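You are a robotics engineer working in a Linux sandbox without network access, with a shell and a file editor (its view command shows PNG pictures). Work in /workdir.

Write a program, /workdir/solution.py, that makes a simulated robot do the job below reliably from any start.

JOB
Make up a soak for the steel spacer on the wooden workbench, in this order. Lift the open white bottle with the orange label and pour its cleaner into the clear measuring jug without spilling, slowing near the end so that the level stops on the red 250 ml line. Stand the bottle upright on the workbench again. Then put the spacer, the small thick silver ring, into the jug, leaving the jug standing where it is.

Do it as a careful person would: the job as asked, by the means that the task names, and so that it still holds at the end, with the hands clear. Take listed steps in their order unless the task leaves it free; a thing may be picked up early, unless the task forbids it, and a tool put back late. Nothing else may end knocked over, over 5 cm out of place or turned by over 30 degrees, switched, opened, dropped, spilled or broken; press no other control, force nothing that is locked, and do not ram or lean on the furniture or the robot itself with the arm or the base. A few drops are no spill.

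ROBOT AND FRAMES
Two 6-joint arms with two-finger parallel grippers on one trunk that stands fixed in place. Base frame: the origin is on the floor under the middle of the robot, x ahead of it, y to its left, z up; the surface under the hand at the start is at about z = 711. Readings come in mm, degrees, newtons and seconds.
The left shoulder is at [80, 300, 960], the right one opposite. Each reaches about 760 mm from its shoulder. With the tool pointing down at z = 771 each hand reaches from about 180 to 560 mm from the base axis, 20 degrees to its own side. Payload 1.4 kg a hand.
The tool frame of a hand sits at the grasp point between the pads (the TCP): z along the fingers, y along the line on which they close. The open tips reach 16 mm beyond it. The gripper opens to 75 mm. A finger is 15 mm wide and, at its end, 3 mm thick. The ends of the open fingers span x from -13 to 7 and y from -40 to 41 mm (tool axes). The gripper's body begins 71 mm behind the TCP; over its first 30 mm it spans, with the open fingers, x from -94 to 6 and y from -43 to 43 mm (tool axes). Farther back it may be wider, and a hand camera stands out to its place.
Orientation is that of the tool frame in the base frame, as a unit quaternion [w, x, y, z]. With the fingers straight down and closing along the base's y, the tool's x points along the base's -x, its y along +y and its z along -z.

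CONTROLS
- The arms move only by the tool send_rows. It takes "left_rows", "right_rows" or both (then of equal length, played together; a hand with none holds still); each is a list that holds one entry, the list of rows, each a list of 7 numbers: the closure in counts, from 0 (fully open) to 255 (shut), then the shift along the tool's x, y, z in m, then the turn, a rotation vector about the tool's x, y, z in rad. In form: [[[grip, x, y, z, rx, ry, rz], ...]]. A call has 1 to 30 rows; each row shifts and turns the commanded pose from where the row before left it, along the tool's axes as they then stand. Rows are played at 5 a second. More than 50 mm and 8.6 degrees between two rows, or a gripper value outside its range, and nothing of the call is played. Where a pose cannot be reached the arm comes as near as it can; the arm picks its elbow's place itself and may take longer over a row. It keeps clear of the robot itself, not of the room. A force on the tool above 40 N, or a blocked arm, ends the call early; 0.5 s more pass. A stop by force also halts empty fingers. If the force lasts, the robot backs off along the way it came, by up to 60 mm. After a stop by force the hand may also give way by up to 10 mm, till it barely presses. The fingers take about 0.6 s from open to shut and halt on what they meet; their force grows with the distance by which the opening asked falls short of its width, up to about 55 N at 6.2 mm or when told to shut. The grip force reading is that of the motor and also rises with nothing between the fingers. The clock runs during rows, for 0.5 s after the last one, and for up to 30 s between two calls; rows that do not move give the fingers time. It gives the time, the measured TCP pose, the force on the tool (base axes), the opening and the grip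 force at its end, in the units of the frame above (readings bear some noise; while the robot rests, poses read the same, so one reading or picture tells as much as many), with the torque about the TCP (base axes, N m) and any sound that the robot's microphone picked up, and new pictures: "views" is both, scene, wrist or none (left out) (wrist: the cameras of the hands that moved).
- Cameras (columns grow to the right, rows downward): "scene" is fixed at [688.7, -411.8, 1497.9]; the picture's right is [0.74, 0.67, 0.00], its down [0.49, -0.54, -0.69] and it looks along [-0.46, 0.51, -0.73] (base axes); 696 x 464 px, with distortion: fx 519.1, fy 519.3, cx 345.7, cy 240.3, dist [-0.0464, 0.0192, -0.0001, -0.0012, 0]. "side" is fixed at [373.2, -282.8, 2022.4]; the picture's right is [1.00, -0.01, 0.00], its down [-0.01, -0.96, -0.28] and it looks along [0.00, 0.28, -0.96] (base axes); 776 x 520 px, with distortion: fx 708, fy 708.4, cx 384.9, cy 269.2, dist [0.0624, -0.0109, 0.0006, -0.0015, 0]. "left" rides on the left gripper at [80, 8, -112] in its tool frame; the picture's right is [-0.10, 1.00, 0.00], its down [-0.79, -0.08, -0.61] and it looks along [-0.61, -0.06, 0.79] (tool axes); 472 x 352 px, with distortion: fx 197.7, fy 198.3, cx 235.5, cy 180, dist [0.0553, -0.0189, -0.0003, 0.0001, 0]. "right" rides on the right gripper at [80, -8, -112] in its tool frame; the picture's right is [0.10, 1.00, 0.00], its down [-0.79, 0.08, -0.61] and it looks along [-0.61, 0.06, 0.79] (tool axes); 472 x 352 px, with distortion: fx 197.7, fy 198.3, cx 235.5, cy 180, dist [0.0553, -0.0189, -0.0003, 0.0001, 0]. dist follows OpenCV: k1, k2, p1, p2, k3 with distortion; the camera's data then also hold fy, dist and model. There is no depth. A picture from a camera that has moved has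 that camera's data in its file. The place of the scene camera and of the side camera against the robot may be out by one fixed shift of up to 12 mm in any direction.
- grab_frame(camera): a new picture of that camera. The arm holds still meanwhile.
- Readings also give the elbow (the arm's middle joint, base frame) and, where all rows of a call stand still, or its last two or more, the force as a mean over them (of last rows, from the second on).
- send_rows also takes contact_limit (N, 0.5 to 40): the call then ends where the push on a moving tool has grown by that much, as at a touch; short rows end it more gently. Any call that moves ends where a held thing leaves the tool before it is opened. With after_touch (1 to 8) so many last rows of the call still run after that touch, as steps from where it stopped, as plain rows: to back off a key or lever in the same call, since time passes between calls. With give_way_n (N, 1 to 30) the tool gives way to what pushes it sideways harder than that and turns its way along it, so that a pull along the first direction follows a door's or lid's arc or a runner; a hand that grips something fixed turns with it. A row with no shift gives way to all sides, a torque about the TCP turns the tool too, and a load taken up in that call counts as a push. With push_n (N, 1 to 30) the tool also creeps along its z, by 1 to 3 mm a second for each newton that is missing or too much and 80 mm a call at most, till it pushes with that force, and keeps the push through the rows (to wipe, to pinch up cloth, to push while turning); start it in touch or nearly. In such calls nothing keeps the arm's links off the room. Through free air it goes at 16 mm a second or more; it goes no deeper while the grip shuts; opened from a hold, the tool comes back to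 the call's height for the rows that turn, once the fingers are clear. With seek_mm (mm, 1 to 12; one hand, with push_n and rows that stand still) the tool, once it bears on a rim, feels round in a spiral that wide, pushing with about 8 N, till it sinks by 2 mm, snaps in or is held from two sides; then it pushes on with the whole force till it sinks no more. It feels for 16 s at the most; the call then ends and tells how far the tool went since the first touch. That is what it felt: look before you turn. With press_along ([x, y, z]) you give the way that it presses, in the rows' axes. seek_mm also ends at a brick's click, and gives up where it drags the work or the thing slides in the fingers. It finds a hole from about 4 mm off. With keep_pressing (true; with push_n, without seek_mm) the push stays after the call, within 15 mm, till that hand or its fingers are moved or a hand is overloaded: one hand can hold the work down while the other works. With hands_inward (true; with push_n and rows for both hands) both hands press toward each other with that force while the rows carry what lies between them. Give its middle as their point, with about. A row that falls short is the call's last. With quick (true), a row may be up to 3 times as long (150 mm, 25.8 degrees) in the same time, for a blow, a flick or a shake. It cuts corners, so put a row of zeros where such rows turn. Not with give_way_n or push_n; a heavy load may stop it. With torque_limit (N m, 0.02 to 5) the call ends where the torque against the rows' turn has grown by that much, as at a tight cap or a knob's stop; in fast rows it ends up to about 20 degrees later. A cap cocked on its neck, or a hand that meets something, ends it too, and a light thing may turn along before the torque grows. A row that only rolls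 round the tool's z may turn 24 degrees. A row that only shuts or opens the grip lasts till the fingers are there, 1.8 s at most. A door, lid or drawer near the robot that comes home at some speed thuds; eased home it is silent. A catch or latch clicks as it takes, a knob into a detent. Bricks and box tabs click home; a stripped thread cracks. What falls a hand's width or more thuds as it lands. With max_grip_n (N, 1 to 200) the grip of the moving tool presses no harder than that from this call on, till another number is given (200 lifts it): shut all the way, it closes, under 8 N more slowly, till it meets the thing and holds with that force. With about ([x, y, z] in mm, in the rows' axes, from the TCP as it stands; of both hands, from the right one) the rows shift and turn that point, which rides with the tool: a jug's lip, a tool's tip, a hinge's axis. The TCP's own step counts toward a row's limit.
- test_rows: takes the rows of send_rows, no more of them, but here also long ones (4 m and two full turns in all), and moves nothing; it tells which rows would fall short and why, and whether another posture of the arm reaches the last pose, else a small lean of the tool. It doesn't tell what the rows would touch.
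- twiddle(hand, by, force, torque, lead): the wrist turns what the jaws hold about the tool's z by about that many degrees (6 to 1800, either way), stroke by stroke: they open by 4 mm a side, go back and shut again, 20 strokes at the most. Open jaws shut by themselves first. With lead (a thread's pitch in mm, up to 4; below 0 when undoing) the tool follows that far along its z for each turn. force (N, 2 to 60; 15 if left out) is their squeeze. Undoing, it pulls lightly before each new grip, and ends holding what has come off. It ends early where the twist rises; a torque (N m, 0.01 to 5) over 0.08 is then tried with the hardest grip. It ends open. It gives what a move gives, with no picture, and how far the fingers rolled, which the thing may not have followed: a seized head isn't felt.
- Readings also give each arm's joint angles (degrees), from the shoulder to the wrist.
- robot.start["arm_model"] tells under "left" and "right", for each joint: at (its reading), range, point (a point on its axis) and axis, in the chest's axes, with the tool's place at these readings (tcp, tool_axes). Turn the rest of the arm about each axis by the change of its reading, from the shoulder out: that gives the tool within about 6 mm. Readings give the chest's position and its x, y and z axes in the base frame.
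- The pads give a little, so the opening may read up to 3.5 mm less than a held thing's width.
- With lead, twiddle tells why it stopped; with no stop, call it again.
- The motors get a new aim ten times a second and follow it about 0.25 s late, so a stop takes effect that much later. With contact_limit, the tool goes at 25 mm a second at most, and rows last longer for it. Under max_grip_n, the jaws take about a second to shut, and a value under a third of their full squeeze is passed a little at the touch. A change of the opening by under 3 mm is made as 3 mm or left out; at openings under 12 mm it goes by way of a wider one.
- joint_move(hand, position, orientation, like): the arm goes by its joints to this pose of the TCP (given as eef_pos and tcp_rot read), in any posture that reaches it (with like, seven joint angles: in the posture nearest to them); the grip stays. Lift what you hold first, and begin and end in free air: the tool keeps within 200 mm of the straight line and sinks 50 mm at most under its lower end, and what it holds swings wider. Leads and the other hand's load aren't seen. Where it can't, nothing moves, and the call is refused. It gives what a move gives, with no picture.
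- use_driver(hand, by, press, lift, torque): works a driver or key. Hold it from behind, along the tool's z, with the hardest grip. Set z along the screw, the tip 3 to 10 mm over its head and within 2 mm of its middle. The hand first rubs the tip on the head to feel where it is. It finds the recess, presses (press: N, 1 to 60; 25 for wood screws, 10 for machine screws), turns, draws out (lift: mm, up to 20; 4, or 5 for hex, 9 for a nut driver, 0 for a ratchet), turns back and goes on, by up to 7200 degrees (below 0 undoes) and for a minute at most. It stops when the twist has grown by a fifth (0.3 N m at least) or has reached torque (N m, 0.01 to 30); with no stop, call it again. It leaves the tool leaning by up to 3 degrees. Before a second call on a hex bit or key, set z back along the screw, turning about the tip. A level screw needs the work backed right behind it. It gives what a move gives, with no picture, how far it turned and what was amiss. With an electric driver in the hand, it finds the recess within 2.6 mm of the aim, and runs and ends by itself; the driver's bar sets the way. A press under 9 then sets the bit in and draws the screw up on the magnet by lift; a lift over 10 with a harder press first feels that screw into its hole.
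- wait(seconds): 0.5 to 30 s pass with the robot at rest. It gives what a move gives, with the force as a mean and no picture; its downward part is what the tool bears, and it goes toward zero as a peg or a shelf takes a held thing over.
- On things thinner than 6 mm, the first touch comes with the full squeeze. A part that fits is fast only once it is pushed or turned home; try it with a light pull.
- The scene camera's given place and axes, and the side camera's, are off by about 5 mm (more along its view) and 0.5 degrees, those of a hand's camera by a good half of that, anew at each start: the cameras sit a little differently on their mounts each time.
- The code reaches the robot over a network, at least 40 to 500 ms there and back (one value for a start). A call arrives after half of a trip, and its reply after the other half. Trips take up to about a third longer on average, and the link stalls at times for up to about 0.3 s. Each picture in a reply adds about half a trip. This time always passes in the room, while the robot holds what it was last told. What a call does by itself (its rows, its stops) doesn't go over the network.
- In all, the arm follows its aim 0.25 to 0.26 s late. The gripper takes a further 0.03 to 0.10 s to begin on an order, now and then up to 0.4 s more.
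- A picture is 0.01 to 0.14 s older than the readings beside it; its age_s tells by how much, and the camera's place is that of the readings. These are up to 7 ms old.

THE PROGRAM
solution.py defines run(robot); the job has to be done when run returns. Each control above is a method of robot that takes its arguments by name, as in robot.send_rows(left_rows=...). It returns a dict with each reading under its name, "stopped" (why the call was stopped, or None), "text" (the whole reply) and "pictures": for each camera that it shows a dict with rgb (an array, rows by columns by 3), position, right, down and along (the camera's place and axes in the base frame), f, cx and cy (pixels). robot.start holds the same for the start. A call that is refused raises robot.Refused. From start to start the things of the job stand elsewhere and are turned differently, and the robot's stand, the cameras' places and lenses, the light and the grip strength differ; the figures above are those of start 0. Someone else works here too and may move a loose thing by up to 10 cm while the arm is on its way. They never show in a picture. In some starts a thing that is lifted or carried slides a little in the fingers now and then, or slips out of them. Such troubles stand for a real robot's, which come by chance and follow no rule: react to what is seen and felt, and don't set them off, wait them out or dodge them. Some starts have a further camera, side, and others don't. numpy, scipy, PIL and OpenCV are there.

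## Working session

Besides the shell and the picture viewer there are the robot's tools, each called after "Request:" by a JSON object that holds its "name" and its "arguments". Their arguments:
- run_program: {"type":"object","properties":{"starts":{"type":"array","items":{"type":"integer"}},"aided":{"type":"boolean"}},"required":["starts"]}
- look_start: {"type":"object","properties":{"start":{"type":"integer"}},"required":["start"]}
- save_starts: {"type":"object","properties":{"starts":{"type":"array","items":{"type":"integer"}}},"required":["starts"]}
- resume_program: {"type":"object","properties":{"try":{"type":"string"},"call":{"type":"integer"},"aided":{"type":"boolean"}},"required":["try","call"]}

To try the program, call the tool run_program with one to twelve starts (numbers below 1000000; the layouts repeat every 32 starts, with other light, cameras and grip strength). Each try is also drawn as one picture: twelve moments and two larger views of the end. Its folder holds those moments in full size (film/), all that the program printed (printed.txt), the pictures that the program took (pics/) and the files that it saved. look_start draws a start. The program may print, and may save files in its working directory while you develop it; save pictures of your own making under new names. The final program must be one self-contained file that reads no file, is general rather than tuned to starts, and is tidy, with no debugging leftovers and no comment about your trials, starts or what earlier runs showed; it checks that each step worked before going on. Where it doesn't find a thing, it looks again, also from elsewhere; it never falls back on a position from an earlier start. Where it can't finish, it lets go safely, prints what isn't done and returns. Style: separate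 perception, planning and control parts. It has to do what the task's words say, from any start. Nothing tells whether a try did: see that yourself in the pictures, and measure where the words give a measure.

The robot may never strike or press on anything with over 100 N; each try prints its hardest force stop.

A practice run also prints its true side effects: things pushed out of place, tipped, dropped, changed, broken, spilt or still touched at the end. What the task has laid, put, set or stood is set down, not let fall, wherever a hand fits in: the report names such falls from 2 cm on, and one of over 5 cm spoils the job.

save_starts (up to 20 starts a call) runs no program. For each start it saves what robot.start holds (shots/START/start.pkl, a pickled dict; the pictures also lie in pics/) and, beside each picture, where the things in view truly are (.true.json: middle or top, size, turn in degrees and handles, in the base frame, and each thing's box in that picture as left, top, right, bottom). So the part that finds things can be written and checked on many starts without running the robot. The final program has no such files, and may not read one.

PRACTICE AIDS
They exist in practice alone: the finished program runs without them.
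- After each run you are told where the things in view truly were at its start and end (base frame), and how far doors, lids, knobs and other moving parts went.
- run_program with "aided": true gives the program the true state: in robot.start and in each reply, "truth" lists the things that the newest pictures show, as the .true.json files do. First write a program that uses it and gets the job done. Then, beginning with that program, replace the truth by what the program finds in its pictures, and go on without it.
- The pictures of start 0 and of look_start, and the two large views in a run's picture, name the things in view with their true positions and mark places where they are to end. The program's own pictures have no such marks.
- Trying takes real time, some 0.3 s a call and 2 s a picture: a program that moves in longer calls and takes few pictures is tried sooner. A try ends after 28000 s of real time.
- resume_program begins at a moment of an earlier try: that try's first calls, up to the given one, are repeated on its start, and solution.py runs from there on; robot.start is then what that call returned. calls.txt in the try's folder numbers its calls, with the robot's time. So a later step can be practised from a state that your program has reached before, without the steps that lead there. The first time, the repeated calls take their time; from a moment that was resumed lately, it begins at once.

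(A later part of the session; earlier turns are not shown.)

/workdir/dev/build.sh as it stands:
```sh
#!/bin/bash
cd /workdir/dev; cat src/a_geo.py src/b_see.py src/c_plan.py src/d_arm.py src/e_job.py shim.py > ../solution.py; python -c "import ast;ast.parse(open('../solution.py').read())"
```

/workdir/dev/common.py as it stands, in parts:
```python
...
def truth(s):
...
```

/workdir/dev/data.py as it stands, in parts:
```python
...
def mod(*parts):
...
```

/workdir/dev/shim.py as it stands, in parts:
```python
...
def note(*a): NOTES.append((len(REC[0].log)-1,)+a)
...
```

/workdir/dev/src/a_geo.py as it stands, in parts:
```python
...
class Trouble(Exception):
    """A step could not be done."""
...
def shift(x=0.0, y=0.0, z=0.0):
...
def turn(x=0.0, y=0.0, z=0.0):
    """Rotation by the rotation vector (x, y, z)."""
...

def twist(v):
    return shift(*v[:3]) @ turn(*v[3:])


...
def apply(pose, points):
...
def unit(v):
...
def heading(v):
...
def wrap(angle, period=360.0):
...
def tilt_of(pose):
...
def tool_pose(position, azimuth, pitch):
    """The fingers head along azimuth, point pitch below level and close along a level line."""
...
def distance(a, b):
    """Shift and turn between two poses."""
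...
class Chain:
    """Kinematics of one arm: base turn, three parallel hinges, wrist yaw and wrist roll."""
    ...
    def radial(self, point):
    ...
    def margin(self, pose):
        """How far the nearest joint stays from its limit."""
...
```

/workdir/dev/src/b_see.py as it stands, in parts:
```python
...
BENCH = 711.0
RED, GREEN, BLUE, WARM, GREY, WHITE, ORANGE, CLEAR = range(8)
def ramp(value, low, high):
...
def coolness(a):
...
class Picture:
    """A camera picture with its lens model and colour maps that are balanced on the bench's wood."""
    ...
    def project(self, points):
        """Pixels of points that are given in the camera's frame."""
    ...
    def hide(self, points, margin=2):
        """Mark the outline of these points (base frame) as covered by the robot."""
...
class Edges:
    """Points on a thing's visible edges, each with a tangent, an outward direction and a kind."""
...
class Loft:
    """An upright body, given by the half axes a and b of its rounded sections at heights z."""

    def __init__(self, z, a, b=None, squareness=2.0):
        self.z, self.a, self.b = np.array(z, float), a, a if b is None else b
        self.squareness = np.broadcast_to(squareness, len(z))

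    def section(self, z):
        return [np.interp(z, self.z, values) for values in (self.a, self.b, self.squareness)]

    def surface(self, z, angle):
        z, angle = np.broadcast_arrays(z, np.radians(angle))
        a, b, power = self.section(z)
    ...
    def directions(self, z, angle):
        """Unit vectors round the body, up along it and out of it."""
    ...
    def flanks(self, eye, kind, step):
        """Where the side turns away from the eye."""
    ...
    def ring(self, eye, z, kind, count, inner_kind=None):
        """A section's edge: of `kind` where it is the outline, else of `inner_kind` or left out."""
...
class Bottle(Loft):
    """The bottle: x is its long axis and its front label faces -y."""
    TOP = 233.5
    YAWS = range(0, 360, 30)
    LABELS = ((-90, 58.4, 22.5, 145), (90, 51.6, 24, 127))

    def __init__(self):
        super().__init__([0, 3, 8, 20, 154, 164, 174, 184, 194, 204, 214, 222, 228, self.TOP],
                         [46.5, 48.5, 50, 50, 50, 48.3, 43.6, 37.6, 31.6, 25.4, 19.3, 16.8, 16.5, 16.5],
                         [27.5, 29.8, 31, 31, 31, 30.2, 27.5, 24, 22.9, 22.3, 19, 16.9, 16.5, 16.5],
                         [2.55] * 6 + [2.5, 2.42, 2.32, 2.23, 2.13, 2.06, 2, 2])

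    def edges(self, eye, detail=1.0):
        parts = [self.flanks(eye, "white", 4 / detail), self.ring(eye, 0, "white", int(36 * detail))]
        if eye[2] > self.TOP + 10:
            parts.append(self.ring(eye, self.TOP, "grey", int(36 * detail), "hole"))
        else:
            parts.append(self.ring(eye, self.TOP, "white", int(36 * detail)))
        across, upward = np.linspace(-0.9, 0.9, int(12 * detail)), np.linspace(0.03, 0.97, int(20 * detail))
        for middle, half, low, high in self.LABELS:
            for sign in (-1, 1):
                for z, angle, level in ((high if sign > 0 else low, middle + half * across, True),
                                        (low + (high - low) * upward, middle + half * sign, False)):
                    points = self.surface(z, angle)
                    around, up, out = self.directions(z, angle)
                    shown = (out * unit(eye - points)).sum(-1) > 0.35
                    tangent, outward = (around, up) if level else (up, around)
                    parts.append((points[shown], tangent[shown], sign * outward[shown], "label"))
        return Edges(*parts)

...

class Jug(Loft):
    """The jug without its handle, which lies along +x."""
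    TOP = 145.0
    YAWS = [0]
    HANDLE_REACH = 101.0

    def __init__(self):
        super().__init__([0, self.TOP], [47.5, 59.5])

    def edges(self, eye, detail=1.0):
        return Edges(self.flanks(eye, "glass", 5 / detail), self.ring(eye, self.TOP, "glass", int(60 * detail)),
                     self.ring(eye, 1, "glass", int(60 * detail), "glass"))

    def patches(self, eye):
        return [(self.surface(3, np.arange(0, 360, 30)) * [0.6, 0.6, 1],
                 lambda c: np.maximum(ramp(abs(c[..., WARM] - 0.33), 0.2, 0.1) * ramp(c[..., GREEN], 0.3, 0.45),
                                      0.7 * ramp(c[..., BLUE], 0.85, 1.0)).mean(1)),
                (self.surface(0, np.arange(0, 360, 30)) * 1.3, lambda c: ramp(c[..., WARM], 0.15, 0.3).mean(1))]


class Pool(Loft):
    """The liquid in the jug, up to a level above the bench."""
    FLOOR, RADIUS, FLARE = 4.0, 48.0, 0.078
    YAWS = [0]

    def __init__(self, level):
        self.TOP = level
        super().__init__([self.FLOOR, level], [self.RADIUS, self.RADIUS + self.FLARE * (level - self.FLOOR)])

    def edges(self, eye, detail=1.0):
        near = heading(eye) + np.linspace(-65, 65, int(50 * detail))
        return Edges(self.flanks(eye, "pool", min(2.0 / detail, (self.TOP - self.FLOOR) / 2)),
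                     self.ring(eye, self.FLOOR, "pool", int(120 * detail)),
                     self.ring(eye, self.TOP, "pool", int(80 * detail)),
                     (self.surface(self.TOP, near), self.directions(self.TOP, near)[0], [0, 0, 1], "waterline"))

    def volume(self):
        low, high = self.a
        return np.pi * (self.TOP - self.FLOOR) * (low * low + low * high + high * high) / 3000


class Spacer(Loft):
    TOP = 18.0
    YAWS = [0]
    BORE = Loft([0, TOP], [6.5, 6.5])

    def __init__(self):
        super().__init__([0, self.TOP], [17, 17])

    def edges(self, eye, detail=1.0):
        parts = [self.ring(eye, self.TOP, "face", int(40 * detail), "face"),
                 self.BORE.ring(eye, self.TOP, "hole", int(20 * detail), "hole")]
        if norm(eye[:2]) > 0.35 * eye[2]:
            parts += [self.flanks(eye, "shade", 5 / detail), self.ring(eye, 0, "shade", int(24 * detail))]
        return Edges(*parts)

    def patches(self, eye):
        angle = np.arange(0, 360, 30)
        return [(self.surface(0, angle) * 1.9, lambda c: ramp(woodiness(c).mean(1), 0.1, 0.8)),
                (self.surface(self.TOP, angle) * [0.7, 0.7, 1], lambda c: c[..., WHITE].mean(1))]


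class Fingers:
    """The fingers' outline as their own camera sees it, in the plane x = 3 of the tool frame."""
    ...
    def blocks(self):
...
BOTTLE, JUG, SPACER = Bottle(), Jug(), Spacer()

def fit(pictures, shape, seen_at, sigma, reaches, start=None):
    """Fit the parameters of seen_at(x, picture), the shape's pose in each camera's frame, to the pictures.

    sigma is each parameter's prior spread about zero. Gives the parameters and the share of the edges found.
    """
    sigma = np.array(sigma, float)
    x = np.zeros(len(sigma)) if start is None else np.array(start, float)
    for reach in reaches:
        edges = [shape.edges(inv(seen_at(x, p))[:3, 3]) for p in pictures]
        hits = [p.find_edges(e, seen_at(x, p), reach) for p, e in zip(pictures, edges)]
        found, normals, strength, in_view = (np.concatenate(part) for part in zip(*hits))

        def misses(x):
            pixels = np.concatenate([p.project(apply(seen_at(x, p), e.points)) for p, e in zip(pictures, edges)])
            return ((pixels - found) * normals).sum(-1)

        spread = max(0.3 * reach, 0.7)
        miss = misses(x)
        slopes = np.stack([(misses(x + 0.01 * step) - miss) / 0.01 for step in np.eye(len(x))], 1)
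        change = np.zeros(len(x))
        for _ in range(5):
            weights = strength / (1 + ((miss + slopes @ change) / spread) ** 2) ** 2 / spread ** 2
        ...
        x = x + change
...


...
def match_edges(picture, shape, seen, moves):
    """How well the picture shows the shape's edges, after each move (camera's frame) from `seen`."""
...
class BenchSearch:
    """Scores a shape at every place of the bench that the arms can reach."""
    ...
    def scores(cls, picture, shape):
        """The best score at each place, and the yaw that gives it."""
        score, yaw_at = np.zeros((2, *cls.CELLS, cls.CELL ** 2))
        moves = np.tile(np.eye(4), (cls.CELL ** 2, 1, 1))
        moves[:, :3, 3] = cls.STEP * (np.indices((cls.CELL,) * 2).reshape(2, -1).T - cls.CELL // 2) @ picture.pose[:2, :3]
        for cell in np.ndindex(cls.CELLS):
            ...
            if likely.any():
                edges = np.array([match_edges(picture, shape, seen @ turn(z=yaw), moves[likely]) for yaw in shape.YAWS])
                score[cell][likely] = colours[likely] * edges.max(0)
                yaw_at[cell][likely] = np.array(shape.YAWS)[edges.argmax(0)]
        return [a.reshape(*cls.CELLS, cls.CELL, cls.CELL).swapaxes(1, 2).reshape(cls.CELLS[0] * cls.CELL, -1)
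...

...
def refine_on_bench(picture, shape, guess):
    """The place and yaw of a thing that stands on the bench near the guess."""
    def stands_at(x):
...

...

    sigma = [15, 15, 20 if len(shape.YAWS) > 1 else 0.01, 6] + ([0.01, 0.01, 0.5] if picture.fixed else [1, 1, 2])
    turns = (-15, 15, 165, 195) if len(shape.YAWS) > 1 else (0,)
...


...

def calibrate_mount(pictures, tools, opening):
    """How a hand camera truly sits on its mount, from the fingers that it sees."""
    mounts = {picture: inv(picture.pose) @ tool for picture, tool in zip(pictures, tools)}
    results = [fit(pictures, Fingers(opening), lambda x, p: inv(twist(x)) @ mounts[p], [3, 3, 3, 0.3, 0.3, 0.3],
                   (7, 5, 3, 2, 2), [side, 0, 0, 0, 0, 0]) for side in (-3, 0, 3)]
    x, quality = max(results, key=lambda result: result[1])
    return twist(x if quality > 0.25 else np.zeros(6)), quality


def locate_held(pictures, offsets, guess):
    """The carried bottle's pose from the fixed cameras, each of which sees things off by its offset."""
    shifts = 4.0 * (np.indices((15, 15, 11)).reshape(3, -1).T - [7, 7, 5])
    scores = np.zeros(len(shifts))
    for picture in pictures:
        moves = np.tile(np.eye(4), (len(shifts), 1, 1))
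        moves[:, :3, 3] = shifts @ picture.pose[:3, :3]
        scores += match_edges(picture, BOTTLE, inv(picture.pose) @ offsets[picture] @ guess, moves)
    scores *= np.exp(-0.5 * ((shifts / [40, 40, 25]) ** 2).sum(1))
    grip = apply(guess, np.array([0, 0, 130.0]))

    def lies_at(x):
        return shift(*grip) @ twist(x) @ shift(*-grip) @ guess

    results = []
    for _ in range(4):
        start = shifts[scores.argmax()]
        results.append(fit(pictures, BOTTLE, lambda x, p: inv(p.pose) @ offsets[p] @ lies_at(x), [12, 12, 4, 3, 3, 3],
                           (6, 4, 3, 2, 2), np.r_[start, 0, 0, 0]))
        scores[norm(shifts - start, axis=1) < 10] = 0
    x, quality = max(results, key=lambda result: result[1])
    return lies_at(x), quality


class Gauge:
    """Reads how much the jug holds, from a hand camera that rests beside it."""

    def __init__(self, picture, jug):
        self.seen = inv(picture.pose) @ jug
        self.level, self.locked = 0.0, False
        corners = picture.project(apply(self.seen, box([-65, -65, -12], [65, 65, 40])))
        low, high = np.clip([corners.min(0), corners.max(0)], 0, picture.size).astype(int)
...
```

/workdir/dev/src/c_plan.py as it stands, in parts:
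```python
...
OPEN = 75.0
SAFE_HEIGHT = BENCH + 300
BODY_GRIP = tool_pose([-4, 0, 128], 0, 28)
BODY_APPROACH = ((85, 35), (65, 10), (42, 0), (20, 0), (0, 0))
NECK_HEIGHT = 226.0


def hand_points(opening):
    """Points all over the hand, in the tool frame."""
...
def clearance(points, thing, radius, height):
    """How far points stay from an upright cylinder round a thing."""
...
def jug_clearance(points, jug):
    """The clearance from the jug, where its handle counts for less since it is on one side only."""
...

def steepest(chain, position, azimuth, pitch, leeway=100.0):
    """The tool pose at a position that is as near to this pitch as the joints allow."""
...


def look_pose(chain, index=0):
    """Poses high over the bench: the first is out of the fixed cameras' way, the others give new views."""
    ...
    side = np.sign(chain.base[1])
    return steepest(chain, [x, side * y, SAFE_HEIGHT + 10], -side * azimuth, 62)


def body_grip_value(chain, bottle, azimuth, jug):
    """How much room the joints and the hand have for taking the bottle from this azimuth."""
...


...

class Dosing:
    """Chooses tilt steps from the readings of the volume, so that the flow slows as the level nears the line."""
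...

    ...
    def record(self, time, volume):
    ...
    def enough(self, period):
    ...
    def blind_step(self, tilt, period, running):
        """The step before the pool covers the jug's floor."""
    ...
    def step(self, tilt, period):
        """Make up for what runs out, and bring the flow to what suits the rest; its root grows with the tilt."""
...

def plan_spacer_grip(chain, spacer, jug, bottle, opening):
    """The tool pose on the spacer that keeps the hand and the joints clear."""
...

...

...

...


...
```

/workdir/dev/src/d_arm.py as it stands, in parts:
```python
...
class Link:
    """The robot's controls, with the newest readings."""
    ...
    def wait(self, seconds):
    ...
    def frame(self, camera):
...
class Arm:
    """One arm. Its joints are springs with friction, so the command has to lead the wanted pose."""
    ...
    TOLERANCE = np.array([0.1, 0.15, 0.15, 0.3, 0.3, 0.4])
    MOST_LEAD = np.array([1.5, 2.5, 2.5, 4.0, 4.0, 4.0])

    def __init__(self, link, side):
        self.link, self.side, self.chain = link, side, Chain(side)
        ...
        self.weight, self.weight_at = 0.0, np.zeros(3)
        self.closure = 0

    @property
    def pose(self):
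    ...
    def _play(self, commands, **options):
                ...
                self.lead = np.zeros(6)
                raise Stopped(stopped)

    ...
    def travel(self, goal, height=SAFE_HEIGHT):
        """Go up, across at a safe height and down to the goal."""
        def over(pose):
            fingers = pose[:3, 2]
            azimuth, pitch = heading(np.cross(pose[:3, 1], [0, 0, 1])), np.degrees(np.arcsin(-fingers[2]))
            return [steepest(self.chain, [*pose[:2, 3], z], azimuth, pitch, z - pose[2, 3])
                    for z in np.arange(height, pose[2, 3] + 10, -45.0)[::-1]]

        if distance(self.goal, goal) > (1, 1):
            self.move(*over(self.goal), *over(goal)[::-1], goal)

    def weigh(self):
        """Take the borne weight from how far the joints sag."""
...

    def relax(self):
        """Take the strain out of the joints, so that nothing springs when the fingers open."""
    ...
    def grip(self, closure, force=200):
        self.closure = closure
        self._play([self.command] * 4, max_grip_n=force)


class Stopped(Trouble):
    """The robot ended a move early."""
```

```bash
cd /workdir/dev; python - <<'E'
p='src/b_see.py';s=open(p).read()
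def rep(a,b):
    global s
    assert s.count(a)==1,(s.count(a),a)
    s=s.replace(a,b)
rep('''    """An upright body, given by the half axes a and b of its rounded sections at heights z."""

''','''    """An upright body, given by the half axes a and b of its rounded sections at heights z."""
    ROUND = True

''')
rep('''    def section(self, z):''','''    def variants(self):
        """The looks that the thing may have in one and the same pose."""
        return [self]

    def section(self, z):''')
rep('''    """The bottle: x is its long axis and its front label faces -y."""
    TOP = 233.5
    YAWS = range(0, 360, 30)
    LABELS = ((-90, 58.4, 22.5, 145), (90, 51.6, 24, 127))

    def __init__(self):
''','''    """The bottle: x is its long axis, and its front label faces either way along y."""
    NAME, TOP, ROUND, LEAST_MATCH = "bottle", 233.5, False, 0.2

    def __init__(self, front=-90):
        self.labels = ((front, 58.4, 22.5, 145), (-front, 51.6, 24, 127))
''')
rep("for middle, half, low, high in self.LABELS:","for middle, half, low, high in self.labels:")
rep('''    def edges(self, eye, detail=1.0):
        parts = [self.flanks(eye, "white"''','''    def variants(self):
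        return [Bottle(-90), Bottle(90)]

    def edges(self, eye, detail=1.0):
        parts = [self.flanks(eye, "white"''')
a=s.index('class Jug(Loft)');b=s.index('class Spacer(Loft)')
s=s[:a]+'''class Pool(Loft):
    """The liquid in the jug, up to a level above the bench."""
    FLOOR, RADIUS, FLARE = 4.0, 48.0, 0.078

    def __init__(self, level):
        self.level = level
        super().__init__([self.FLOOR, level], [self.RADIUS, self.RADIUS + self.FLARE * (level - self.FLOOR)])

    def outline(self, eye, detail):
        return [self.flanks(eye, "pool", min(2.0 / detail, (self.level - self.FLOOR) / 2)),
                self.ring(eye, self.FLOOR, "pool", int(120 * detail)), self.ring(eye, self.level, "pool", int(80 * detail))]

    def edges(self, eye, detail=1.0):
        near = heading(eye) + np.linspace(-65, 65, int(50 * detail))
        waterline = self.surface(self.level, near), self.directions(self.level, near)[0], [0, 0, 1], "waterline"
        return Edges(*self.outline(eye, detail), waterline)

    @property
    def volume(self):
        low, high = self.a
        return np.pi * (self.level - self.FLOOR) * (low * low + low * high + high * high) / 3000


class Jug(Loft):
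    """The jug without its handle, empty or with a pool in it."""
    NAME, TOP, LEAST_MATCH = "jug", 145.0, 0.15
    HANDLE_REACH = 101.0

    def __init__(self, pool=None):
        self.pool = pool
        super().__init__([0, self.TOP], [47.5, 59.5])

    def edges(self, eye, detail=1.0):
        foot = self.pool.outline(eye, detail / 2) if self.pool else [self.ring(eye, 1, "glass", int(60 * detail), "glass")]
        return Edges(self.flanks(eye, "glass", 5 / detail), self.ring(eye, self.TOP, "glass", int(60 * detail)), *foot)

    def patches(self, eye):
        def bare_floor(c):
            return np.maximum(ramp(abs(c[..., WARM] - 0.33), 0.2, 0.1) * ramp(c[..., GREEN], 0.3, 0.45),
                              0.7 * ramp(c[..., BLUE], 0.85, 1.0))

        angle = np.arange(0, 360, 30)
        middle = self.surface(self.pool.level / 2 if self.pool else 3, angle) * [0.6, 0.6, 1]
        return [(middle, lambda c: (coolness(c) if self.pool else bare_floor(c)).mean(1)),
                (self.surface(0, angle) * 1.3, lambda c: ramp(c[..., WARM], 0.15, 0.3).mean(1))]


'''+s[b:]
rep('''    TOP = 18.0
    YAWS = [0]
''','''    NAME, TOP, LEAST_MATCH = "spacer", 18.0, 0.25
''')
rep('''        score, yaw_at = np.zeros((2, *cls.CELLS, cls.CELL ** 2))
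''','''        yaws = np.arange(0, 1 if shape.ROUND else 360, 30)
        score, yaw_at = np.zeros((2, *cls.CELLS, cls.CELL ** 2))
''')
rep("for yaw in shape.YAWS])","for yaw in yaws])")
rep("np.array(shape.YAWS)[edges.argmax(0)]","yaws[edges.argmax(0)]")
a=s.index('    sigma = [15, 15, 20 if len');b=s.index('def calibrate_mount')
s=s[:a]+'''    sigma = [15, 15, 0.01 if shape.ROUND else 20, 6] + ([0.01, 0.01, 0.5] if picture.fixed else [1, 1, 2])
    x, quality = best_of(fit([picture], variant, seen_at, sigma, (4, 3, 2, 2), [0, 0, angle, 0, 0, 0, 0])
                         for variant in shape.variants() for angle in ((0,) if shape.ROUND else (-15, 15)))
    return stands_at(x), quality


def locate(picture, shape, guess, mm, degrees):
    """A thing's pose as a hand camera sees it, which may be off the guess by about so many mm and degrees.

    The pose holds in the frame of that arm's readings, so their errors drop out when the hand is sent there.
    """
    seen = inv(picture.pose) @ guess
    tall = shape.TOP > 50
    sweep = 2.5 * degrees + np.degrees(2 * mm / norm(seen[:3, 3] + seen[:3, 2] * shape.TOP / 2))
    angles = np.linspace(-sweep, sweep, 2 * int(sweep / 0.9) + 1)
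    rolls = (-1.2 * degrees, 0, 1.2 * degrees) if tall and degrees > 2 else (0,)
    turns = np.stack(np.meshgrid(angles, angles, rolls), -1).reshape(-1, 3)
    scores = np.max([match_edges(picture, variant, seen, turn_each(turns)) for variant in shape.variants()], 0)
    starts = peaks(turns, scores * np.exp(-0.3 * (turns ** 2).sum(1) / sweep ** 2), 3, 2)

    def seen_at(x, picture):
        return turn(*x[:3]) @ seen @ shift(*x[3:6]) @ turn(z=x[6])

    sigma = [degrees] * 3 + [mm, mm, min(mm, 6), 0.01 if shape.ROUND else 2 * degrees]
    reaches = (6, 5, 4, 3, 2, 2) if tall else (4, 3, 3, 2)
    x, quality = best_of(fit([picture], variant, seen_at, sigma, reaches, np.r_[start, 0, 0, 0, 0])
                         for start in starts for variant in shape.variants())
    return picture.pose @ seen_at(x, picture), quality


'''+s[b:]
a=s.index('def calibrate_mount')
s=s[:a]+'''def calibrate_mount(pictures, tools, opening):
    """How a hand camera truly sits on its mount, from the fingers that it sees."""
    mounts = {picture: inv(picture.pose) @ tool for picture, tool in zip(pictures, tools)}
    x, quality = best_of(fit(pictures, Fingers(opening), lambda x, p: inv(twist(x)) @ mounts[p], [3, 3, 3, 0.3, 0.3, 0.3],
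                             (7, 5, 3, 2, 2), [side, 0, 0, 0, 0, 0]) for side in (-3, 0, 3))
    return twist(x if quality > 0.25 else np.zeros(6))


def locate_held(pictures, guess):
    """The carried bottle's pose as the fixed cameras see it."""
    shifts = 4.0 * (np.indices((15, 15, 11)).reshape(3, -1).T - [7, 7, 5])
    scores = np.zeros(len(shifts))
    for picture in pictures:
        moves = np.tile(np.eye(4), (len(shifts), 1, 1))
        moves[:, :3, 3] = shifts @ picture.pose[:3, :3]
        scores += np.max([match_edges(picture, variant, inv(picture.pose) @ guess, moves) for variant in BOTTLE.variants()], 0)
    starts = peaks(shifts, scores * np.exp(-0.5 * ((shifts / [40, 40, 25]) ** 2).sum(1)), 4, 10)
    middle = apply(guess, np.array([0, 0, BOTTLE.TOP / 2]))

    def lies_at(x):
        return shift(*middle) @ twist(x) @ shift(*-middle) @ guess

    x, quality = best_of(fit(pictures, variant, lambda x, p: inv(p.pose) @ lies_at(x), [12, 12, 4, 3, 3, 3],
                             (6, 4, 3, 2, 2), np.r_[start, 0, 0, 0]) for start in starts for variant in BOTTLE.variants())
    return lies_at(x), quality


class Gauge:
    """Reads how much the jug holds, from a hand camera that rests beside it."""
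    LEAST_MATCH = 0.33

    def __init__(self, picture, jug):
        self.seen = inv(picture.pose) @ jug
        self.place = self.pool = None
        self.first = picture.maps
        self.floor, self.inner_floor, self.around_floor = (self._disc(picture, radius) for radius in (Pool.RADIUS, 35, 75))

    def _disc(self, picture, radius):
        rim = picture.project(apply(self.seen, Loft([0, 10], [radius, radius]).surface(Pool.FLOOR, np.arange(0, 360, 10))))
        return cv2.fillConvexPoly(np.zeros(picture.maps.shape[:2], np.uint8), rim.round().astype(np.int32), 1) > 0

    def wet_share(self, picture):
        """How much of the jug's floor has been wetted since the first picture."""
        now, first = picture.maps, self.first
        wet = (now[..., WARM] < np.minimum(first[..., WARM] - 0.12, 0.06)) & (now[..., RED] < 0.85 * first[..., RED])
        return cv2.morphologyEx(wet.astype(np.uint8), cv2.MORPH_OPEN, np.ones((2, 2)))[self.around_floor].sum() / self.floor.sum()

    def jug_gone(self, picture):
        """Whether bare wood shows where the jug's floor was."""
        return np.mean((picture.maps[..., WARM] - self.first[..., WARM])[self.inner_floor] > 0.1) > 0.25

    def _fit(self, picture, place, level):
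        for reaches in ((5, 3), (2, 2)):
            pool = Pool(level)

            def seen_at(x, picture):
                stretch = np.diag([1, 1, 1 + x[6] / (level - pool.FLOOR), 1])
                return turn(*x[:3]) @ self.seen @ shift(x[3], x[4], x[5] + pool.FLOOR) @ stretch @ shift(z=-pool.FLOOR)

            x, quality = fit([picture], pool, seen_at, [3, 3, 3, 15, 15, 8, 5], reaches, np.r_[place, 0])
            place, level = x[:6], max(level + x[6], pool.FLOOR + 2)
        return (place, level), quality

    def _guesses(self, picture):
        """Rough places and levels that may suit the pool."""
        angles = np.linspace(-7, 7, 19)
        turns = np.stack(np.meshgrid(angles, angles, [0]), -1).reshape(-1, 3)
        guesses = []
        for away in (-20, 0, 20):
            offset = away * unit(self.seen[:3, 3]) @ self.seen[:3, :3]
            for level in range(8, 50, 4):
                scores = match_edges(picture, Pool(level), self.seen @ shift(*offset), turn_each(turns))
                guesses.append((scores.max(), np.r_[turns[scores.argmax()], offset], level))
        return [guess[1:] for guess in sorted(guesses, key=lambda guess: -guess[0])[:3]]

    def read(self, picture):
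        """The pool, or None where none shows that covers the floor."""
        quality = 0.0
        if self.pool:
            found, quality = best_of(self._fit(picture, self.place, self.pool.level + rise) for rise in (0, 3))
        if quality < self.LEAST_MATCH:
            found, quality = best_of(self._fit(picture, *guess) for guess in self._guesses(picture))
        note("gauge", self.seen, *found, quality)
        if quality < self.LEAST_MATCH or found[1] < Pool.FLOOR + 4:
            return None
        self.place, self.pool = found[0], Pool(found[1])
        return self.pool
'''
rep('''def fit(pictures''','''def best_of(results):
    """The best of pairs of a result and its quality."""
    return max(results, key=lambda result: result[1])


def peaks(places, scores, count, apart):
    """The best places that lie apart from each other."""
    found = []
    for _ in range(count):
        found.append(places[scores.argmax()])
        scores = scores * (norm(places - found[-1], axis=1) >= apart)
    return found


def fit(pictures''')
open(p,'w').write(s)

p='src/a_geo.py';s=open(p).read()
rep('''def twist(v):''','''def turn_each(vectors):
    poses = np.tile(np.eye(4), (len(vectors), 1, 1))
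    poses[:, :3, :3] = Rotation.from_rotvec(vectors, degrees=True).as_matrix()
    return poses


def twist(v):''')
open(p,'w').write(s)

p='src/c_plan.py';s=open(p).read()
rep('''BODY_APPROACH = ((85, 35), (65, 10), (42, 0), (20, 0), (0, 0))
NECK_HEIGHT = 226.0
''','''NECK_HEIGHT = 226.0
SPACER_OPENING = 62.0
''')
a=s.index('def body_grip_value');b=s.index('class Dosing')
s=s[:a]+'''def body_approach():
    """The tool poses on the way to the bottle's flat sides, in the bottle's frame."""
    return [shift(-back, 0, up) @ BODY_GRIP for back, up in ((85, 140), (85, 35), (65, 10), (40, 0), (0, 0))]


def plan_bottle_grip(chain, bottle, jug):
    """The bottle's pose with x heading away from the hand, and by how much it first has to be turned."""
    def facing(azimuth):
        return shift(*bottle[:3, 3]) @ turn(z=azimuth)

    def room(azimuth):
        poses = [facing(azimuth) @ pose for pose in body_approach()[1:] + [shift(z=70) @ BODY_GRIP]]
        gap = min(jug_clearance(apply(pose, hand_points(OPEN)), jug) for pose in poses[::2])
        return min(min(chain.margin(pose) for pose in poses), gap - 25, 25)

    azimuths = chain.radial(bottle[:3, 3]) + np.arange(15, 70, 4)
    rooms = [room(azimuth) for azimuth in azimuths]
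    best = azimuths[np.argmax(np.convolve(rooms, [1, 2, 1], "same"))]
    as_it_stands = best + wrap(heading(bottle[:, 0]) - best, 180)
    will_do = as_it_stands > 5 and room(as_it_stands) >= min(4, max(rooms) - 7)
    return facing(as_it_stands), 0.0 if will_do else best - as_it_stands


def plan_neck_approach(chain, bottle, angle):
    """The tool poses on the way to a grip by which the bottle can be turned by this angle, in its frame."""
    neck = bottle[:3, 3] + [0, 0, NECK_HEIGHT]

    def room(azimuth, pitch):
        return min(chain.margin(tool_pose(neck + [0, 0, up], azimuth + a, pitch)) for a in (0, angle) for up in (0, 60))

    options = [(chain.radial(neck) - angle / 2 + off, pitch) for pitch in (55, 48, 40) for off in (0, -10, 10)]
    grip = inv(bottle) @ tool_pose(neck, *max(options, key=lambda option: min(room(*option), 8)))
    return [shift(z=up) @ grip @ shift(z=-back) for back, up in ((70, 25), (35, 0), (0, 0))]


def plan_watch(chain, jug):
    """The tool poses on the way to where a hand camera sees the jug's side, in the jug's frame."""
    def poses(azimuth):
        return [turn(z=azimuth) @ tool_pose([-145, 0, up], 0, 28) for up in (225, 100)]

    def value(azimuth):
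        return min(*(chain.margin(jug @ pose) for pose in poses(azimuth)), 8) - 0.1 * abs(azimuth + 75)

    return poses(max(range(-110, 11, 5), key=value))


def plan_stand(stand, jug):
    """Where to put the bottle down: where it stood, unless the jug has come too near."""
    away = (stand - jug)[:3, 3]
    return shift(*max(135 - norm(away), 0) * unit(away)) @ stand


class PourPath:
    """The bottle's poses from over its stand to over the jug, and as it tips there."""
    SKEW, AIM_TILT, MOST_TILT = 50.0, 42.0, 112.0
    LIP = shift(16.5 * np.cos(np.radians(SKEW)), 16.5 * np.sin(np.radians(SKEW)), BOTTLE.TOP)
    GAP, OVER_CLUTTER, OVER_JUG = 24.0, BENCH + 76, BENCH + JUG.TOP + 20

    def __init__(self, chain, stand, jug):
        self.stand, self.jug = stand, jug
        body = BOTTLE.surface(np.linspace(0, BOTTLE.TOP, 30)[:, None], np.arange(0, 360, 15)).reshape(-1, 3)
        self.points = np.r_[body, apply(BODY_GRIP, hand_points(60))]

        def value(direction):
            self.direction = direction
            room = min(chain.margin(self.at(tilt) @ BODY_GRIP) for tilt in (10, 25, 42, 60, 80, 100, 112))
            return min(room, 20) - 0.1 * abs(direction - 105)

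        self.direction = max(range(60, 151, 10), key=value)

    def at(self, tilt, lowest=OVER_CLUTTER):
        """The bottle's pose at a tilt: as low as its clearance from the jug and the things on the bench allows."""
        share = min(tilt / self.AIM_TILT, 1.0)
        first = self.jug[:3, 3] - (self.stand @ self.LIP)[:3, 3]
        bearing = self.direction + (1 - share) * wrap(heading(first) - self.direction)
        back = (1 - share) * norm(first[:2]) + share * np.interp(tilt, [self.AIM_TILT, 65], [22, 10])
        skew = share * self.SKEW + (1 - share) * wrap(self.direction - heading(self.stand[:, 0]))
        pose = (shift(*self.jug[:2, 3]) @ turn(z=bearing) @ shift(-back) @ turn(z=self.direction - bearing)
                @ turn(y=tilt) @ turn(z=-skew) @ inv(self.LIP))
        points = apply(pose, self.points)
        out = norm(points[:, :2] - self.jug[:2, 3], axis=1)
        floor = BENCH + self.GAP + np.maximum(JUG.TOP - 3 * np.maximum(out - 80, 0), 133 - 3 * np.maximum(out - 110, 0))
        return shift(z=(np.maximum(floor, lowest) - points[:, 2]).max()) @ pose

    def between(self, start, end, lowest=OVER_CLUTTER):
        return [self.at(tilt, lowest) for tilt in np.linspace(start, end, 2 + int(abs(end - start) / 6))[1:]]


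'''+s[b:]
a=s.index('def plan_spacer_grip')
s=s[:a]+'''def plan_spacer_approach(chain, spacer, jug, bottle):
    """The tool poses on the way to a grip on the spacer that keeps the hand and the joints clear, in its frame."""
    points = hand_points(SPACER_OPENING)

    def pose(option):
        return tool_pose(spacer[:3, 3] + [0, 0, 21], chain.radial(spacer[:3, 3]) + option[0], option[1])

    def value(option):
        joints = min(chain.margin(shift(z=up) @ pose(option)) for up in (0, 110))
        room = min(jug_clearance(apply(pose(option), points), jug), clearance(apply(pose(option), points), bottle, 50, 250))
        return min(room, 40) + 3 * min(joints, 3) - 0.05 * abs(option[0]) - 0.2 * abs(option[1] - 70)

    grip = pose(max(((azimuth, pitch) for azimuth in range(-80, 81, 10) for pitch in (70, 62, 54, 46)), key=value))
    return [inv(spacer) @ shift(z=up) @ grip for up in (110, 55, 22, 0)]


def plan_release(chain, jug):
    """The tool poses on the way into the jug, as deep as the hand stays off the rim, in the jug's frame."""
    def poses(pitch):
        return [tool_pose(jug[:3, 3] + [0, 0, 94 + up], chain.radial(jug[:3, 3]), pitch) for up in (120, 85, 0)]

    pitch = max((64, 60, 56, 52, 48), key=lambda pitch: min(*map(chain.margin, poses(pitch)), 5))
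    return [inv(jug) @ pose for pose in poses(pitch)]
'''
open(p,'w').write(s)

p='src/d_arm.py';s=open(p).read()
rep('''        self.closure = 0

''','''        self.closure, self.way_out = 0, None

''')
rep('''    def relax(self):''','''    def touch_down(self, most):
        """Sink in small steps until the bench bears what the hand holds."""
        for _ in range(int(most / 6)):
            height = self.pose[2, 3]
            self.move(shift(z=-6) @ self.goal, speed=20, lead=self.lead)
            note("down", height, self.pose[2, 3])
            if height - self.pose[2, 3] < 2.5:
                return
        raise Trouble("the bench was not met")

    def relax(self):''')
rep('''        self._play([self.command] * 4, max_grip_n=force)


class Stopped(Trouble):
    """The robot ended a move early."""
''','''        self._play([self.command] * 4, max_grip_n=force)

    def holds(self, width):
        return self.closure == self.SHUT and abs(self.opening - width) < 4.5

    def withdraw(self):
        """Let go, leave by the way that the hand came and go up to the look pose."""
        if self.closure == self.SHUT:
            self.relax()
            self.grip(self.closure_for(self.opening + 16))
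        if self.way_out is not None:
            way_out, self.way_out = self.way_out, None
            self.place(self.goal @ way_out, speed=80, rounds=1)
        self.closure = 0
        self.travel(look_pose(self.chain))

    def closure_for(self, opening):
        return int(self.SHUT * max(1 - opening / OPEN, 0))
''')
rep("raise Stopped(stopped)",'raise Trouble(f"a move ended early ({stopped})")')
rep('''    MOST_LEAD = np.array([1.5, 2.5, 2.5, 4.0, 4.0, 4.0])
''','''    MOST_LEAD = np.array([1.5, 2.5, 2.5, 4.0, 4.0, 4.0])
    SHUT = 255
''')
open(p,'w').write(s)
E
cat > src/e_job.py <<'E'


class Eyes:
    """Takes pictures with the robot's own parts masked, and finds things in them."""

    def __init__(self, link, arms):
        self.link, self.arms = link, arms
        self.first = {arm.side: (link.readings["pictures"][arm.side], arm.pose) for arm in arms}
        self.mounts = {camera: np.eye(4) for camera in ["left", "right"] + link.fixed_cameras}

    def calibrate_hands(self):
        for arm in self.arms:
            frames, tools = zip(self.first[arm.side], (self.link.frame(arm.side), arm.pose))
            self.mounts[arm.side] = calibrate_mount([Picture(frame, False) for frame in frames], tools, arm.opening)

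    def align_fixed(self, pictures, things):
        """Shift the fixed cameras so that they agree on where these things stand."""
        for camera, picture in zip(self.link.fixed_cameras, pictures):
            fits = [refine_on_bench(picture, shape, pose) for shape, pose in things]
            weights = np.array([quality for _, quality in fits]) ** 2
            offset = weights @ [(pose - seen)[:3, 3] for (_, pose), (seen, _) in zip(things, fits)] / (weights.sum() + 0.02)
            self.mounts[camera] = self.mounts[camera] @ shift(*offset @ picture.pose[:3, :3])

    def picture(self, camera):
        picture = Picture(self.link.frame(camera), camera in self.link.fixed_cameras)
        picture.pose = picture.pose @ self.mounts[camera]
        for arm in self.arms:
            own = [apply(arm.pose, block) for block in Fingers(arm.opening).blocks()]
            for block in own if arm.side == camera else arm.chain.blocks(arm.pose, arm.opening):
                picture.hide(block)
        return picture

    def overview(self):
        return [self.picture(camera) for camera in self.link.fixed_cameras]

    def find(self, shape, pictures, free_arms):
        """A thing's pose on the bench; where it does not stand out, the free hands look too, from pose to pose."""
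        pictures, maps = list(pictures), []
        for index in range(5):
            maps += [BenchSearch.scores(picture, shape) for picture in pictures[len(maps):]]
            pose, sure = BenchSearch.best(pictures, shape, maps)
            if sure or index == 4:
                break
            for arm in free_arms:
                arm.travel(look_pose(arm.chain, index))
                pictures.append(self.picture(arm.side))
                arm.travel(look_pose(arm.chain))
        note("find", shape.NAME, pose, sure, index)
        if pose is None:
            raise Trouble(f"the {shape.NAME} is nowhere to be seen")
        return pose

    def close_look(self, arm, shape, guess, mm=4, degrees=1.5):
        """A thing's pose as the arm's readings place it."""
        picture = self.picture(arm.side)
        pose, quality = locate(picture, shape, guess, mm, degrees)
        note("look", shape.NAME, picture.pose, pose, quality, guess, getattr(shape, "pool", None) and shape.pool.level)
        if quality < shape.LEAST_MATCH or tilt_of(pose) > 11:
            raise Trouble(f"the {shape.NAME} is not where it was")
        return pose


class HeldBottle:
    """The bottle in a hand, steered by its pose as the fixed cameras see it."""
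    GRIP_WIDTH = 59.5

    def __init__(self, arm, eyes, stand, as_read):
        self.arm, self.eyes, self.stand = arm, eyes, stand
        self.in_hand = inv(arm.pose) @ as_read
        self.misreading = as_read @ inv(stand)
        self.path, self.tilt = None, 0.0
        arm.weight_at = apply(self.in_hand, np.array([0, 0, 75.0]))

    @property
    def pose(self):
        return inv(self.misreading) @ self.arm.pose @ self.in_hand

    def tool_for(self, pose):
        return self.misreading @ pose @ inv(self.in_hand)

    def move(self, *poses, **options):
        self.arm.move(*map(self.tool_for, poses), **options)

    def observe(self):
        pictures = self.eyes.overview()
        pose, quality = locate_held(pictures, self.pose)
        note("held", pose, quality, self.pose, [p.pose for p in pictures])
        if quality > 0.25:
            self.misreading = self.arm.pose @ self.in_hand @ inv(pose)

    def bring_to(self, goal):
        """Go to a pose and see that the bottle is truly there."""
        for _ in range(3):
            self.observe()
            miss = norm((self.pose @ PourPath.LIP - goal @ PourPath.LIP)[:3, 3])
            self.arm.place(self.tool_for(goal), rounds=2, within=3)
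            if miss < 10:
                break

    def lift(self, path):
        if self.path is None:
            self.move(shift(z=12) @ self.stand, weight=6.0, speed=15)
        self.move(path.at(0), speed=60)
        self.path, self.stand = path, path.stand
        self.arm.weigh()

    def tip(self, tilt, lowest=PourPath.OVER_CLUTTER, **options):
        try:
            self.move(*self.path.between(self.tilt, tilt, lowest), **options)
            self.tilt = tilt
        except Trouble:
            self.tilt = tilt_of(self.pose)
            raise

    def right_itself(self, lowest):
        """Go back along the path until the bottle hangs upright over its stand."""
        if self.tilt > PourPath.AIM_TILT:
            self.tip(max(self.tilt - 14, PourPath.AIM_TILT), lowest, spin=25)
        self.tip(0.0, lowest, speed=70, spin=15)

    def put_down(self):
        if self.path:
            self.right_itself(PourPath.OVER_CLUTTER)
            self.arm.weigh()
            self.bring_to(shift(z=40) @ self.stand)
            self.move(shift(z=10) @ self.stand, speed=30)
            self.arm.touch_down(60)
        self.arm.withdraw()


class Job:
    """Does the next step that is due, and looks afresh whenever one goes wrong."""
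    PATIENCE = 8
    NECK_WIDTH, SPACER_WIDTH = 33.5, 33.0

    def __init__(self, robot):
        self.link = Link(robot)
        self.left, self.right = Arm(self.link, "left"), Arm(self.link, "right")
        self.eyes = Eyes(self.link, (self.left, self.right))
        self.jug_shape = JUG
        self.jug = self.bottle = self.held = self.spacer_rest = None
        self.due = ["pour the cleaner up to the 250 ml line", "stand the bottle on the bench", "put the spacer into the jug"]

    def run(self):
        steps, troubles = [self.get_ready, self.pour_cleaner, self.stand_bottle, self.add_spacer], 0
        while steps and troubles < self.PATIENCE:
            try:
                steps[0]()
                steps.pop(0)
            except Trouble as trouble:
                troubles += 1
                note("trouble", str(trouble))
                print(f"Starting the step again: {trouble}.")
        if steps:
            self.give_up()
            print("Not done: " + "; ".join(self.due[-len(steps):]) + ".")

    def give_up(self):
        for action in (self.put_bottle_down, self.put_spacer_back, self.clear_hands):
            try:
                action()
            except Trouble as trouble:
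                print(f"While letting go: {trouble}.")

    def clear_hands(self):
        """Take the hands that hold nothing out of the way; gives those."""
        if self.held and not self.right.holds(HeldBottle.GRIP_WIDTH):
            self.held = None
        busy = {self.right: self.held, self.left: self.left.holds(self.SPACER_WIDTH)}
        free = [arm for arm in busy if not busy[arm]]
        for arm in free:
            arm.withdraw()
        return free

    def approach(self, arm, shape, pose, way, height=SAFE_HEIGHT):
        """Take the hand along poses in a thing's frame, with a look before each move; gives the thing's pose."""
        first = pose @ way[0]
        arm.travel(first if arm.chain.margin(first) > 0 else reachable(arm.chain, first, 40), height)
        for index, target in enumerate(way[1:]):
            pose = self.eyes.close_look(arm, shape, pose, *((12, 3) if index == 0 else ()))
            arm.place(pose @ target)
            arm.way_out = inv(target) @ way[1] if index else None
        return pose

    def get_ready(self):
        self.clear_hands()
        self.eyes.calibrate_hands()

    # ---- the cleaner

    def take_bottle(self):
        for _ in range(3):
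            free, pictures = self.clear_hands(), self.eyes.overview()
            self.jug = self.eyes.find(self.jug_shape, pictures, free)
            self.bottle = self.eyes.find(BOTTLE, pictures, free)
            self.eyes.align_fixed(pictures, [(self.jug_shape, self.jug), (BOTTLE, self.bottle)])
            stand, angle = plan_bottle_grip(self.right.chain, self.bottle, self.jug)
            note("plan", heading(stand[:, 0]), angle)
            if not angle:
                return self.grip_bottle(stand)
            self.turn_bottle(stand, angle)
        raise Trouble("the bottle does not turn its flat sides to the fingers")

    def turn_bottle(self, stand, angle):
        """Turn the bottle on the bench by its neck, so that its flat sides suit the hand."""
        arm = self.right
        way = plan_neck_approach(arm.chain, stand, angle)
        bottle = self.approach(arm, BOTTLE, stand, way)
        arm.way_out = inv(way[-1]) @ way[0]
        arm.grip(arm.SHUT, force=25)
        note("neck", arm.opening)
        if not arm.holds(self.NECK_WIDTH):
            raise Trouble("the fingers missed the bottle's neck")
        arm.move(*[bottle @ turn(z=a) @ way[-1] for a in np.linspace(0, angle, 7)[1:]], spin=20)

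    def grip_bottle(self, stand):
        arm = self.right
        as_read = self.approach(arm, BOTTLE, stand, body_approach())
        arm.grip(arm.SHUT)
        note("body", arm.opening)
        if not arm.holds(HeldBottle.GRIP_WIDTH):
            raise Trouble("the fingers missed the bottle")
        self.held = HeldBottle(arm, self.eyes, stand, as_read)

    def pour_cleaner(self):
        if self.held and self.held.path and self.right.holds(HeldBottle.GRIP_WIDTH):
            self.held.right_itself(PourPath.OVER_JUG)
        self.clear_hands()
        if not self.held:
            self.take_bottle()
        held = self.held
        self.jug = self.eyes.find(self.jug_shape, self.eyes.overview(), [self.left])
        jug_as_read = self.approach(self.left, self.jug_shape, self.jug, plan_watch(self.left.chain, self.jug))
        jug_as_read = self.eyes.close_look(self.left, self.jug_shape, jug_as_read, 10, 2.5)
        path = PourPath(self.right.chain, plan_stand(held.stand, self.jug), self.jug)
        held.lift(path)
        note("weight", self.right.weight)
        held.tip(path.AIM_TILT, speed=70, spin=12)
        self.right.weigh()
        held.bring_to(path.at(path.AIM_TILT))
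        gauge = Gauge(self.eyes.picture("left"), self.eyes.close_look(self.left, self.jug_shape, jug_as_read))
        for _ in range(3):
            last_tilt = self.dose(gauge)
            volume = self.settled_volume(gauge)
            note("volume", volume)
            if volume > Dosing.TARGET - Dosing.SLACK:
                break
            held.tip(last_tilt - 2.5, spin=8)
        else:
            raise Trouble("the level stays under the line")
        print(f"The jug holds {volume:.0f} ml.")

    def dose(self, gauge):
        """Tip the bottle step by step until the jug is about to hold enough, then tip it back; gives the last tilt."""
        arm, held, dosing = self.right, self.held, Dosing()
        then, unread, aimed_at = self.link.readings["clock"], 0, held.tilt
        while held.tilt < PourPath.MOST_TILT:
            picture, now = self.eyes.picture("left"), self.link.readings["clock"]
            period, then = float(np.clip(now - then, 0.8, 2.5)), now
            if gauge.jug_gone(picture):
                raise Trouble("the jug was moved")
            wet = gauge.wet_share(picture)
            before = self.jug_shape.pool
            pool = gauge.read(picture) if before or wet > 0.7 else None
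            unread = unread + 1 if pool is None and (before or wet > 0.95) else 0
            if unread > 3:
                raise Trouble("the level cannot be read")
            note("pour", now, held.tilt, tilt_of(held.pose), wet, pool and pool.level, pool.volume if pool else 0, dosing.flow or 0)
            if pool:
                self.jug_shape = Jug(pool)
                dosing.record(now, pool.volume)
                if dosing.enough(period):
                    last_tilt = held.tilt
                    held.tip(last_tilt - 14, spin=25)
                    return last_tilt
                poured = pool.volume - (before.volume if before else 0)
                held.tip(held.tilt + dosing.step(held.tilt, period), spin=6, lead=arm.lead, weight=arm.weight - 0.0098 * poured)
            elif wet < 0.03 and not before and held.tilt > aimed_at + 18:
                aimed_at = held.tilt
                held.bring_to(held.path.at(held.tilt))
            else:
                held.tip(held.tilt + (0 if unread else dosing.blind_step(held.tilt, period, wet > 0.03)), spin=6, lead=arm.lead)
        raise Trouble("the bottle gives no more")

    def settled_volume(self, gauge):
        pools = []
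        for _ in range(3):
            self.link.wait(0.7)
            pools.append(gauge.read(self.eyes.picture("left")))
        if not any(pools):
            raise Trouble("the level cannot be read")
        self.jug_shape = Jug(Pool(np.median([pool.level for pool in pools if pool])))
        return self.jug_shape.pool.volume

    def put_bottle_down(self):
        if self.held and self.right.holds(HeldBottle.GRIP_WIDTH):
            self.held.put_down()
        self.held = None

    def stand_bottle(self):
        self.put_bottle_down()
        self.eyes.picture("left")
        free = self.clear_hands()
        self.bottle = self.eyes.find(BOTTLE, self.eyes.overview(), free)

    # ---- the spacer

    def take_spacer(self, pictures, free):
        arm = self.left
        spacer = self.eyes.find(SPACER, pictures, free)
        arm.closure = arm.closure_for(SPACER_OPENING)
        self.approach(arm, SPACER, spacer, plan_spacer_approach(arm.chain, spacer, self.jug, self.bottle))
        arm.grip(arm.SHUT)
        note("spacer", arm.opening)
        self.spacer_rest, arm.way_out = arm.goal, None
        arm.move(shift(z=50) @ arm.goal, speed=60)
        if not arm.holds(self.SPACER_WIDTH):
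            raise Trouble("the fingers missed the spacer")

    def put_spacer_back(self):
        if self.left.holds(self.SPACER_WIDTH):
            self.left.travel(shift(z=20) @ self.spacer_rest)
            self.left.touch_down(50)
            self.left.grip(0)

    def add_spacer(self):
        arm = self.left
        free = self.clear_hands()
        arm.travel(look_pose(arm.chain))
        pictures = self.eyes.overview()
        self.jug = self.eyes.find(self.jug_shape, pictures, free)
        if arm in free:
            self.take_spacer(pictures, free)
        self.approach(arm, self.jug_shape, self.jug, plan_release(arm.chain, self.jug), BENCH + 215)
        if not arm.holds(self.SPACER_WIDTH):
            raise Trouble("the spacer left the fingers")
        self.eyes.picture("left")
        arm.withdraw()
        dev_check(self)


def run(robot):
    Job(robot).run()
E
python - <<'E'
p='/workdir/dev/src/c_plan.py';s=open(p).read()
a=s.index('def steepest');b=s.index('def look_pose')
s=s[:a]+'''def reachable(chain, pose, leeway):
    """The tool pose, with its pitch changed within the leeway by as little as the joints ask."""
    changes = sorted(np.arange(-2 * int(leeway / 4), leeway / 8, 2.0), key=abs)
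    poses = [pose @ turn(y=change) for change in changes]
    return next((pose for pose in poses if chain.margin(pose) >= 0), max(poses, key=chain.margin))


'''+s[b:]
s=s.replace("return steepest(chain, [x, side * y, SAFE_HEIGHT + 10], -side * azimuth, 62)","return reachable(chain, tool_pose([x, side * y, SAFE_HEIGHT + 10], -side * azimuth, 62), 100)")
open(p,'w').write(s)
p='/workdir/dev/src/d_arm.py';s=open(p).read()
a=s.index('        def over(pose):');b=s.index('        if distance(self.goal, goal)')
s=s[:a]+'''        def over(pose):
            return [reachable(self.chain, shift(z=up) @ pose, up) for up in np.arange(height - pose[2, 3], 10, -45.0)[::-1]]

'''+s[b:]
s=s.replace("if distance(self.goal, goal) > (1, 1):","if max(distance(self.goal, goal)) > 1:")
open(p,'w').write(s)
p='/workdir/dev/src/e_job.py';s=open(p).read()
s=s.replace('''        first = pose @ way[0]
        arm.travel(first if arm.chain.margin(first) > 0 else reachable(arm.chain, first, 40), height)
''','''        arm.travel(reachable(arm.chain, pose @ way[0], 40), height)
''')
open(p,'w').write(s)
E
cat >> shim.py <<'E'
def dev_check(job):
    if not DEV_CHECK: return
    arm=job.left;jug=job.eyes.find(job.jug_shape,job.eyes.overview(),[])
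    j=job.approach(arm,job.jug_shape,jug,plan_watch(arm.chain,jug));p=job.eyes.picture('left')
    pool=Gauge(p,j).read(p);print('after',pool and round(pool.volume));arm.withdraw()
DEV_CHECK=True
E
./build.sh; cat > t11.py <<'E'
from data import *;G=mod('a_geo','b_see','c_plan');globals().update(G);import time
R=Chain('right');L=Chain('left')
print([[round(c.margin(look_pose(c,i))) for i in range(4)] for c in(R,L)])
M=lambda c,P,way:[round(c.margin(reachable(c,P@w,40) if i==0 else P@w)) for i,w in enumerate(way)]
for s in range(32):
    P=poses(truth(s));P['jug'][:3,:3]=np.eye(3);st,an=plan_bottle_grip(R,P['bottle'],P['jug']);s2=st@turn(z=an)
    pp=PourPath(R,s2,P['jug'])
    o=dict(neck=M(R,st,plan_neck_approach(R,st,an)) if an else [9],body=M(R,s2,body_approach()),watch=M(L,P['jug'],plan_watch(L,P['jug'])),pour=[round(min(R.margin(pp.at(t,l)@BODY_GRIP) for t in range(0,115,5))) for l in(pp.OVER_CLUTTER,pp.OVER_JUG)],sp=M(L,P['spacer'],plan_spacer_approach(L,P['spacer'],P['jug'],s2)),rel=M(L,P['jug'],plan_release(L,P['jug'])))
    print(s,round(an),round(norm((st-P['jug'])[:3,3])),{k:v for k,v in o.items() if min(v)<2})
E
python t11.py
```

```text
[[11, 21, 6, 22], [11, 21, 6, 22]]
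0 -80 172 {}
1 -61 263 {}
2 88 211 {}
3 -54 235 {}
4 0 309 {}
5 48 309 {}
6 0 287 {}
7 80 332 {}
8 -79 241 {}
9 -16 335 {}
10 87 156 {}
11 21 181 {}
12 -26 173 {}
13 -36 246 {}
14 74 159 {}
15 -62 251 {}
16 -51 277 {}
17 0 224 {}
18 81 267 {}
19 -83 175 {}
20 51 281 {}
21 -57 291 {}
22 84 316 {}
23 60 322 {}
24 81 241 {}
25 60 153 {}
26 0 232 {}
27 89 313 {}
28 0 290 {}
29 -67 236 {}
30 35 199 {}
31 -89 269 {}
```

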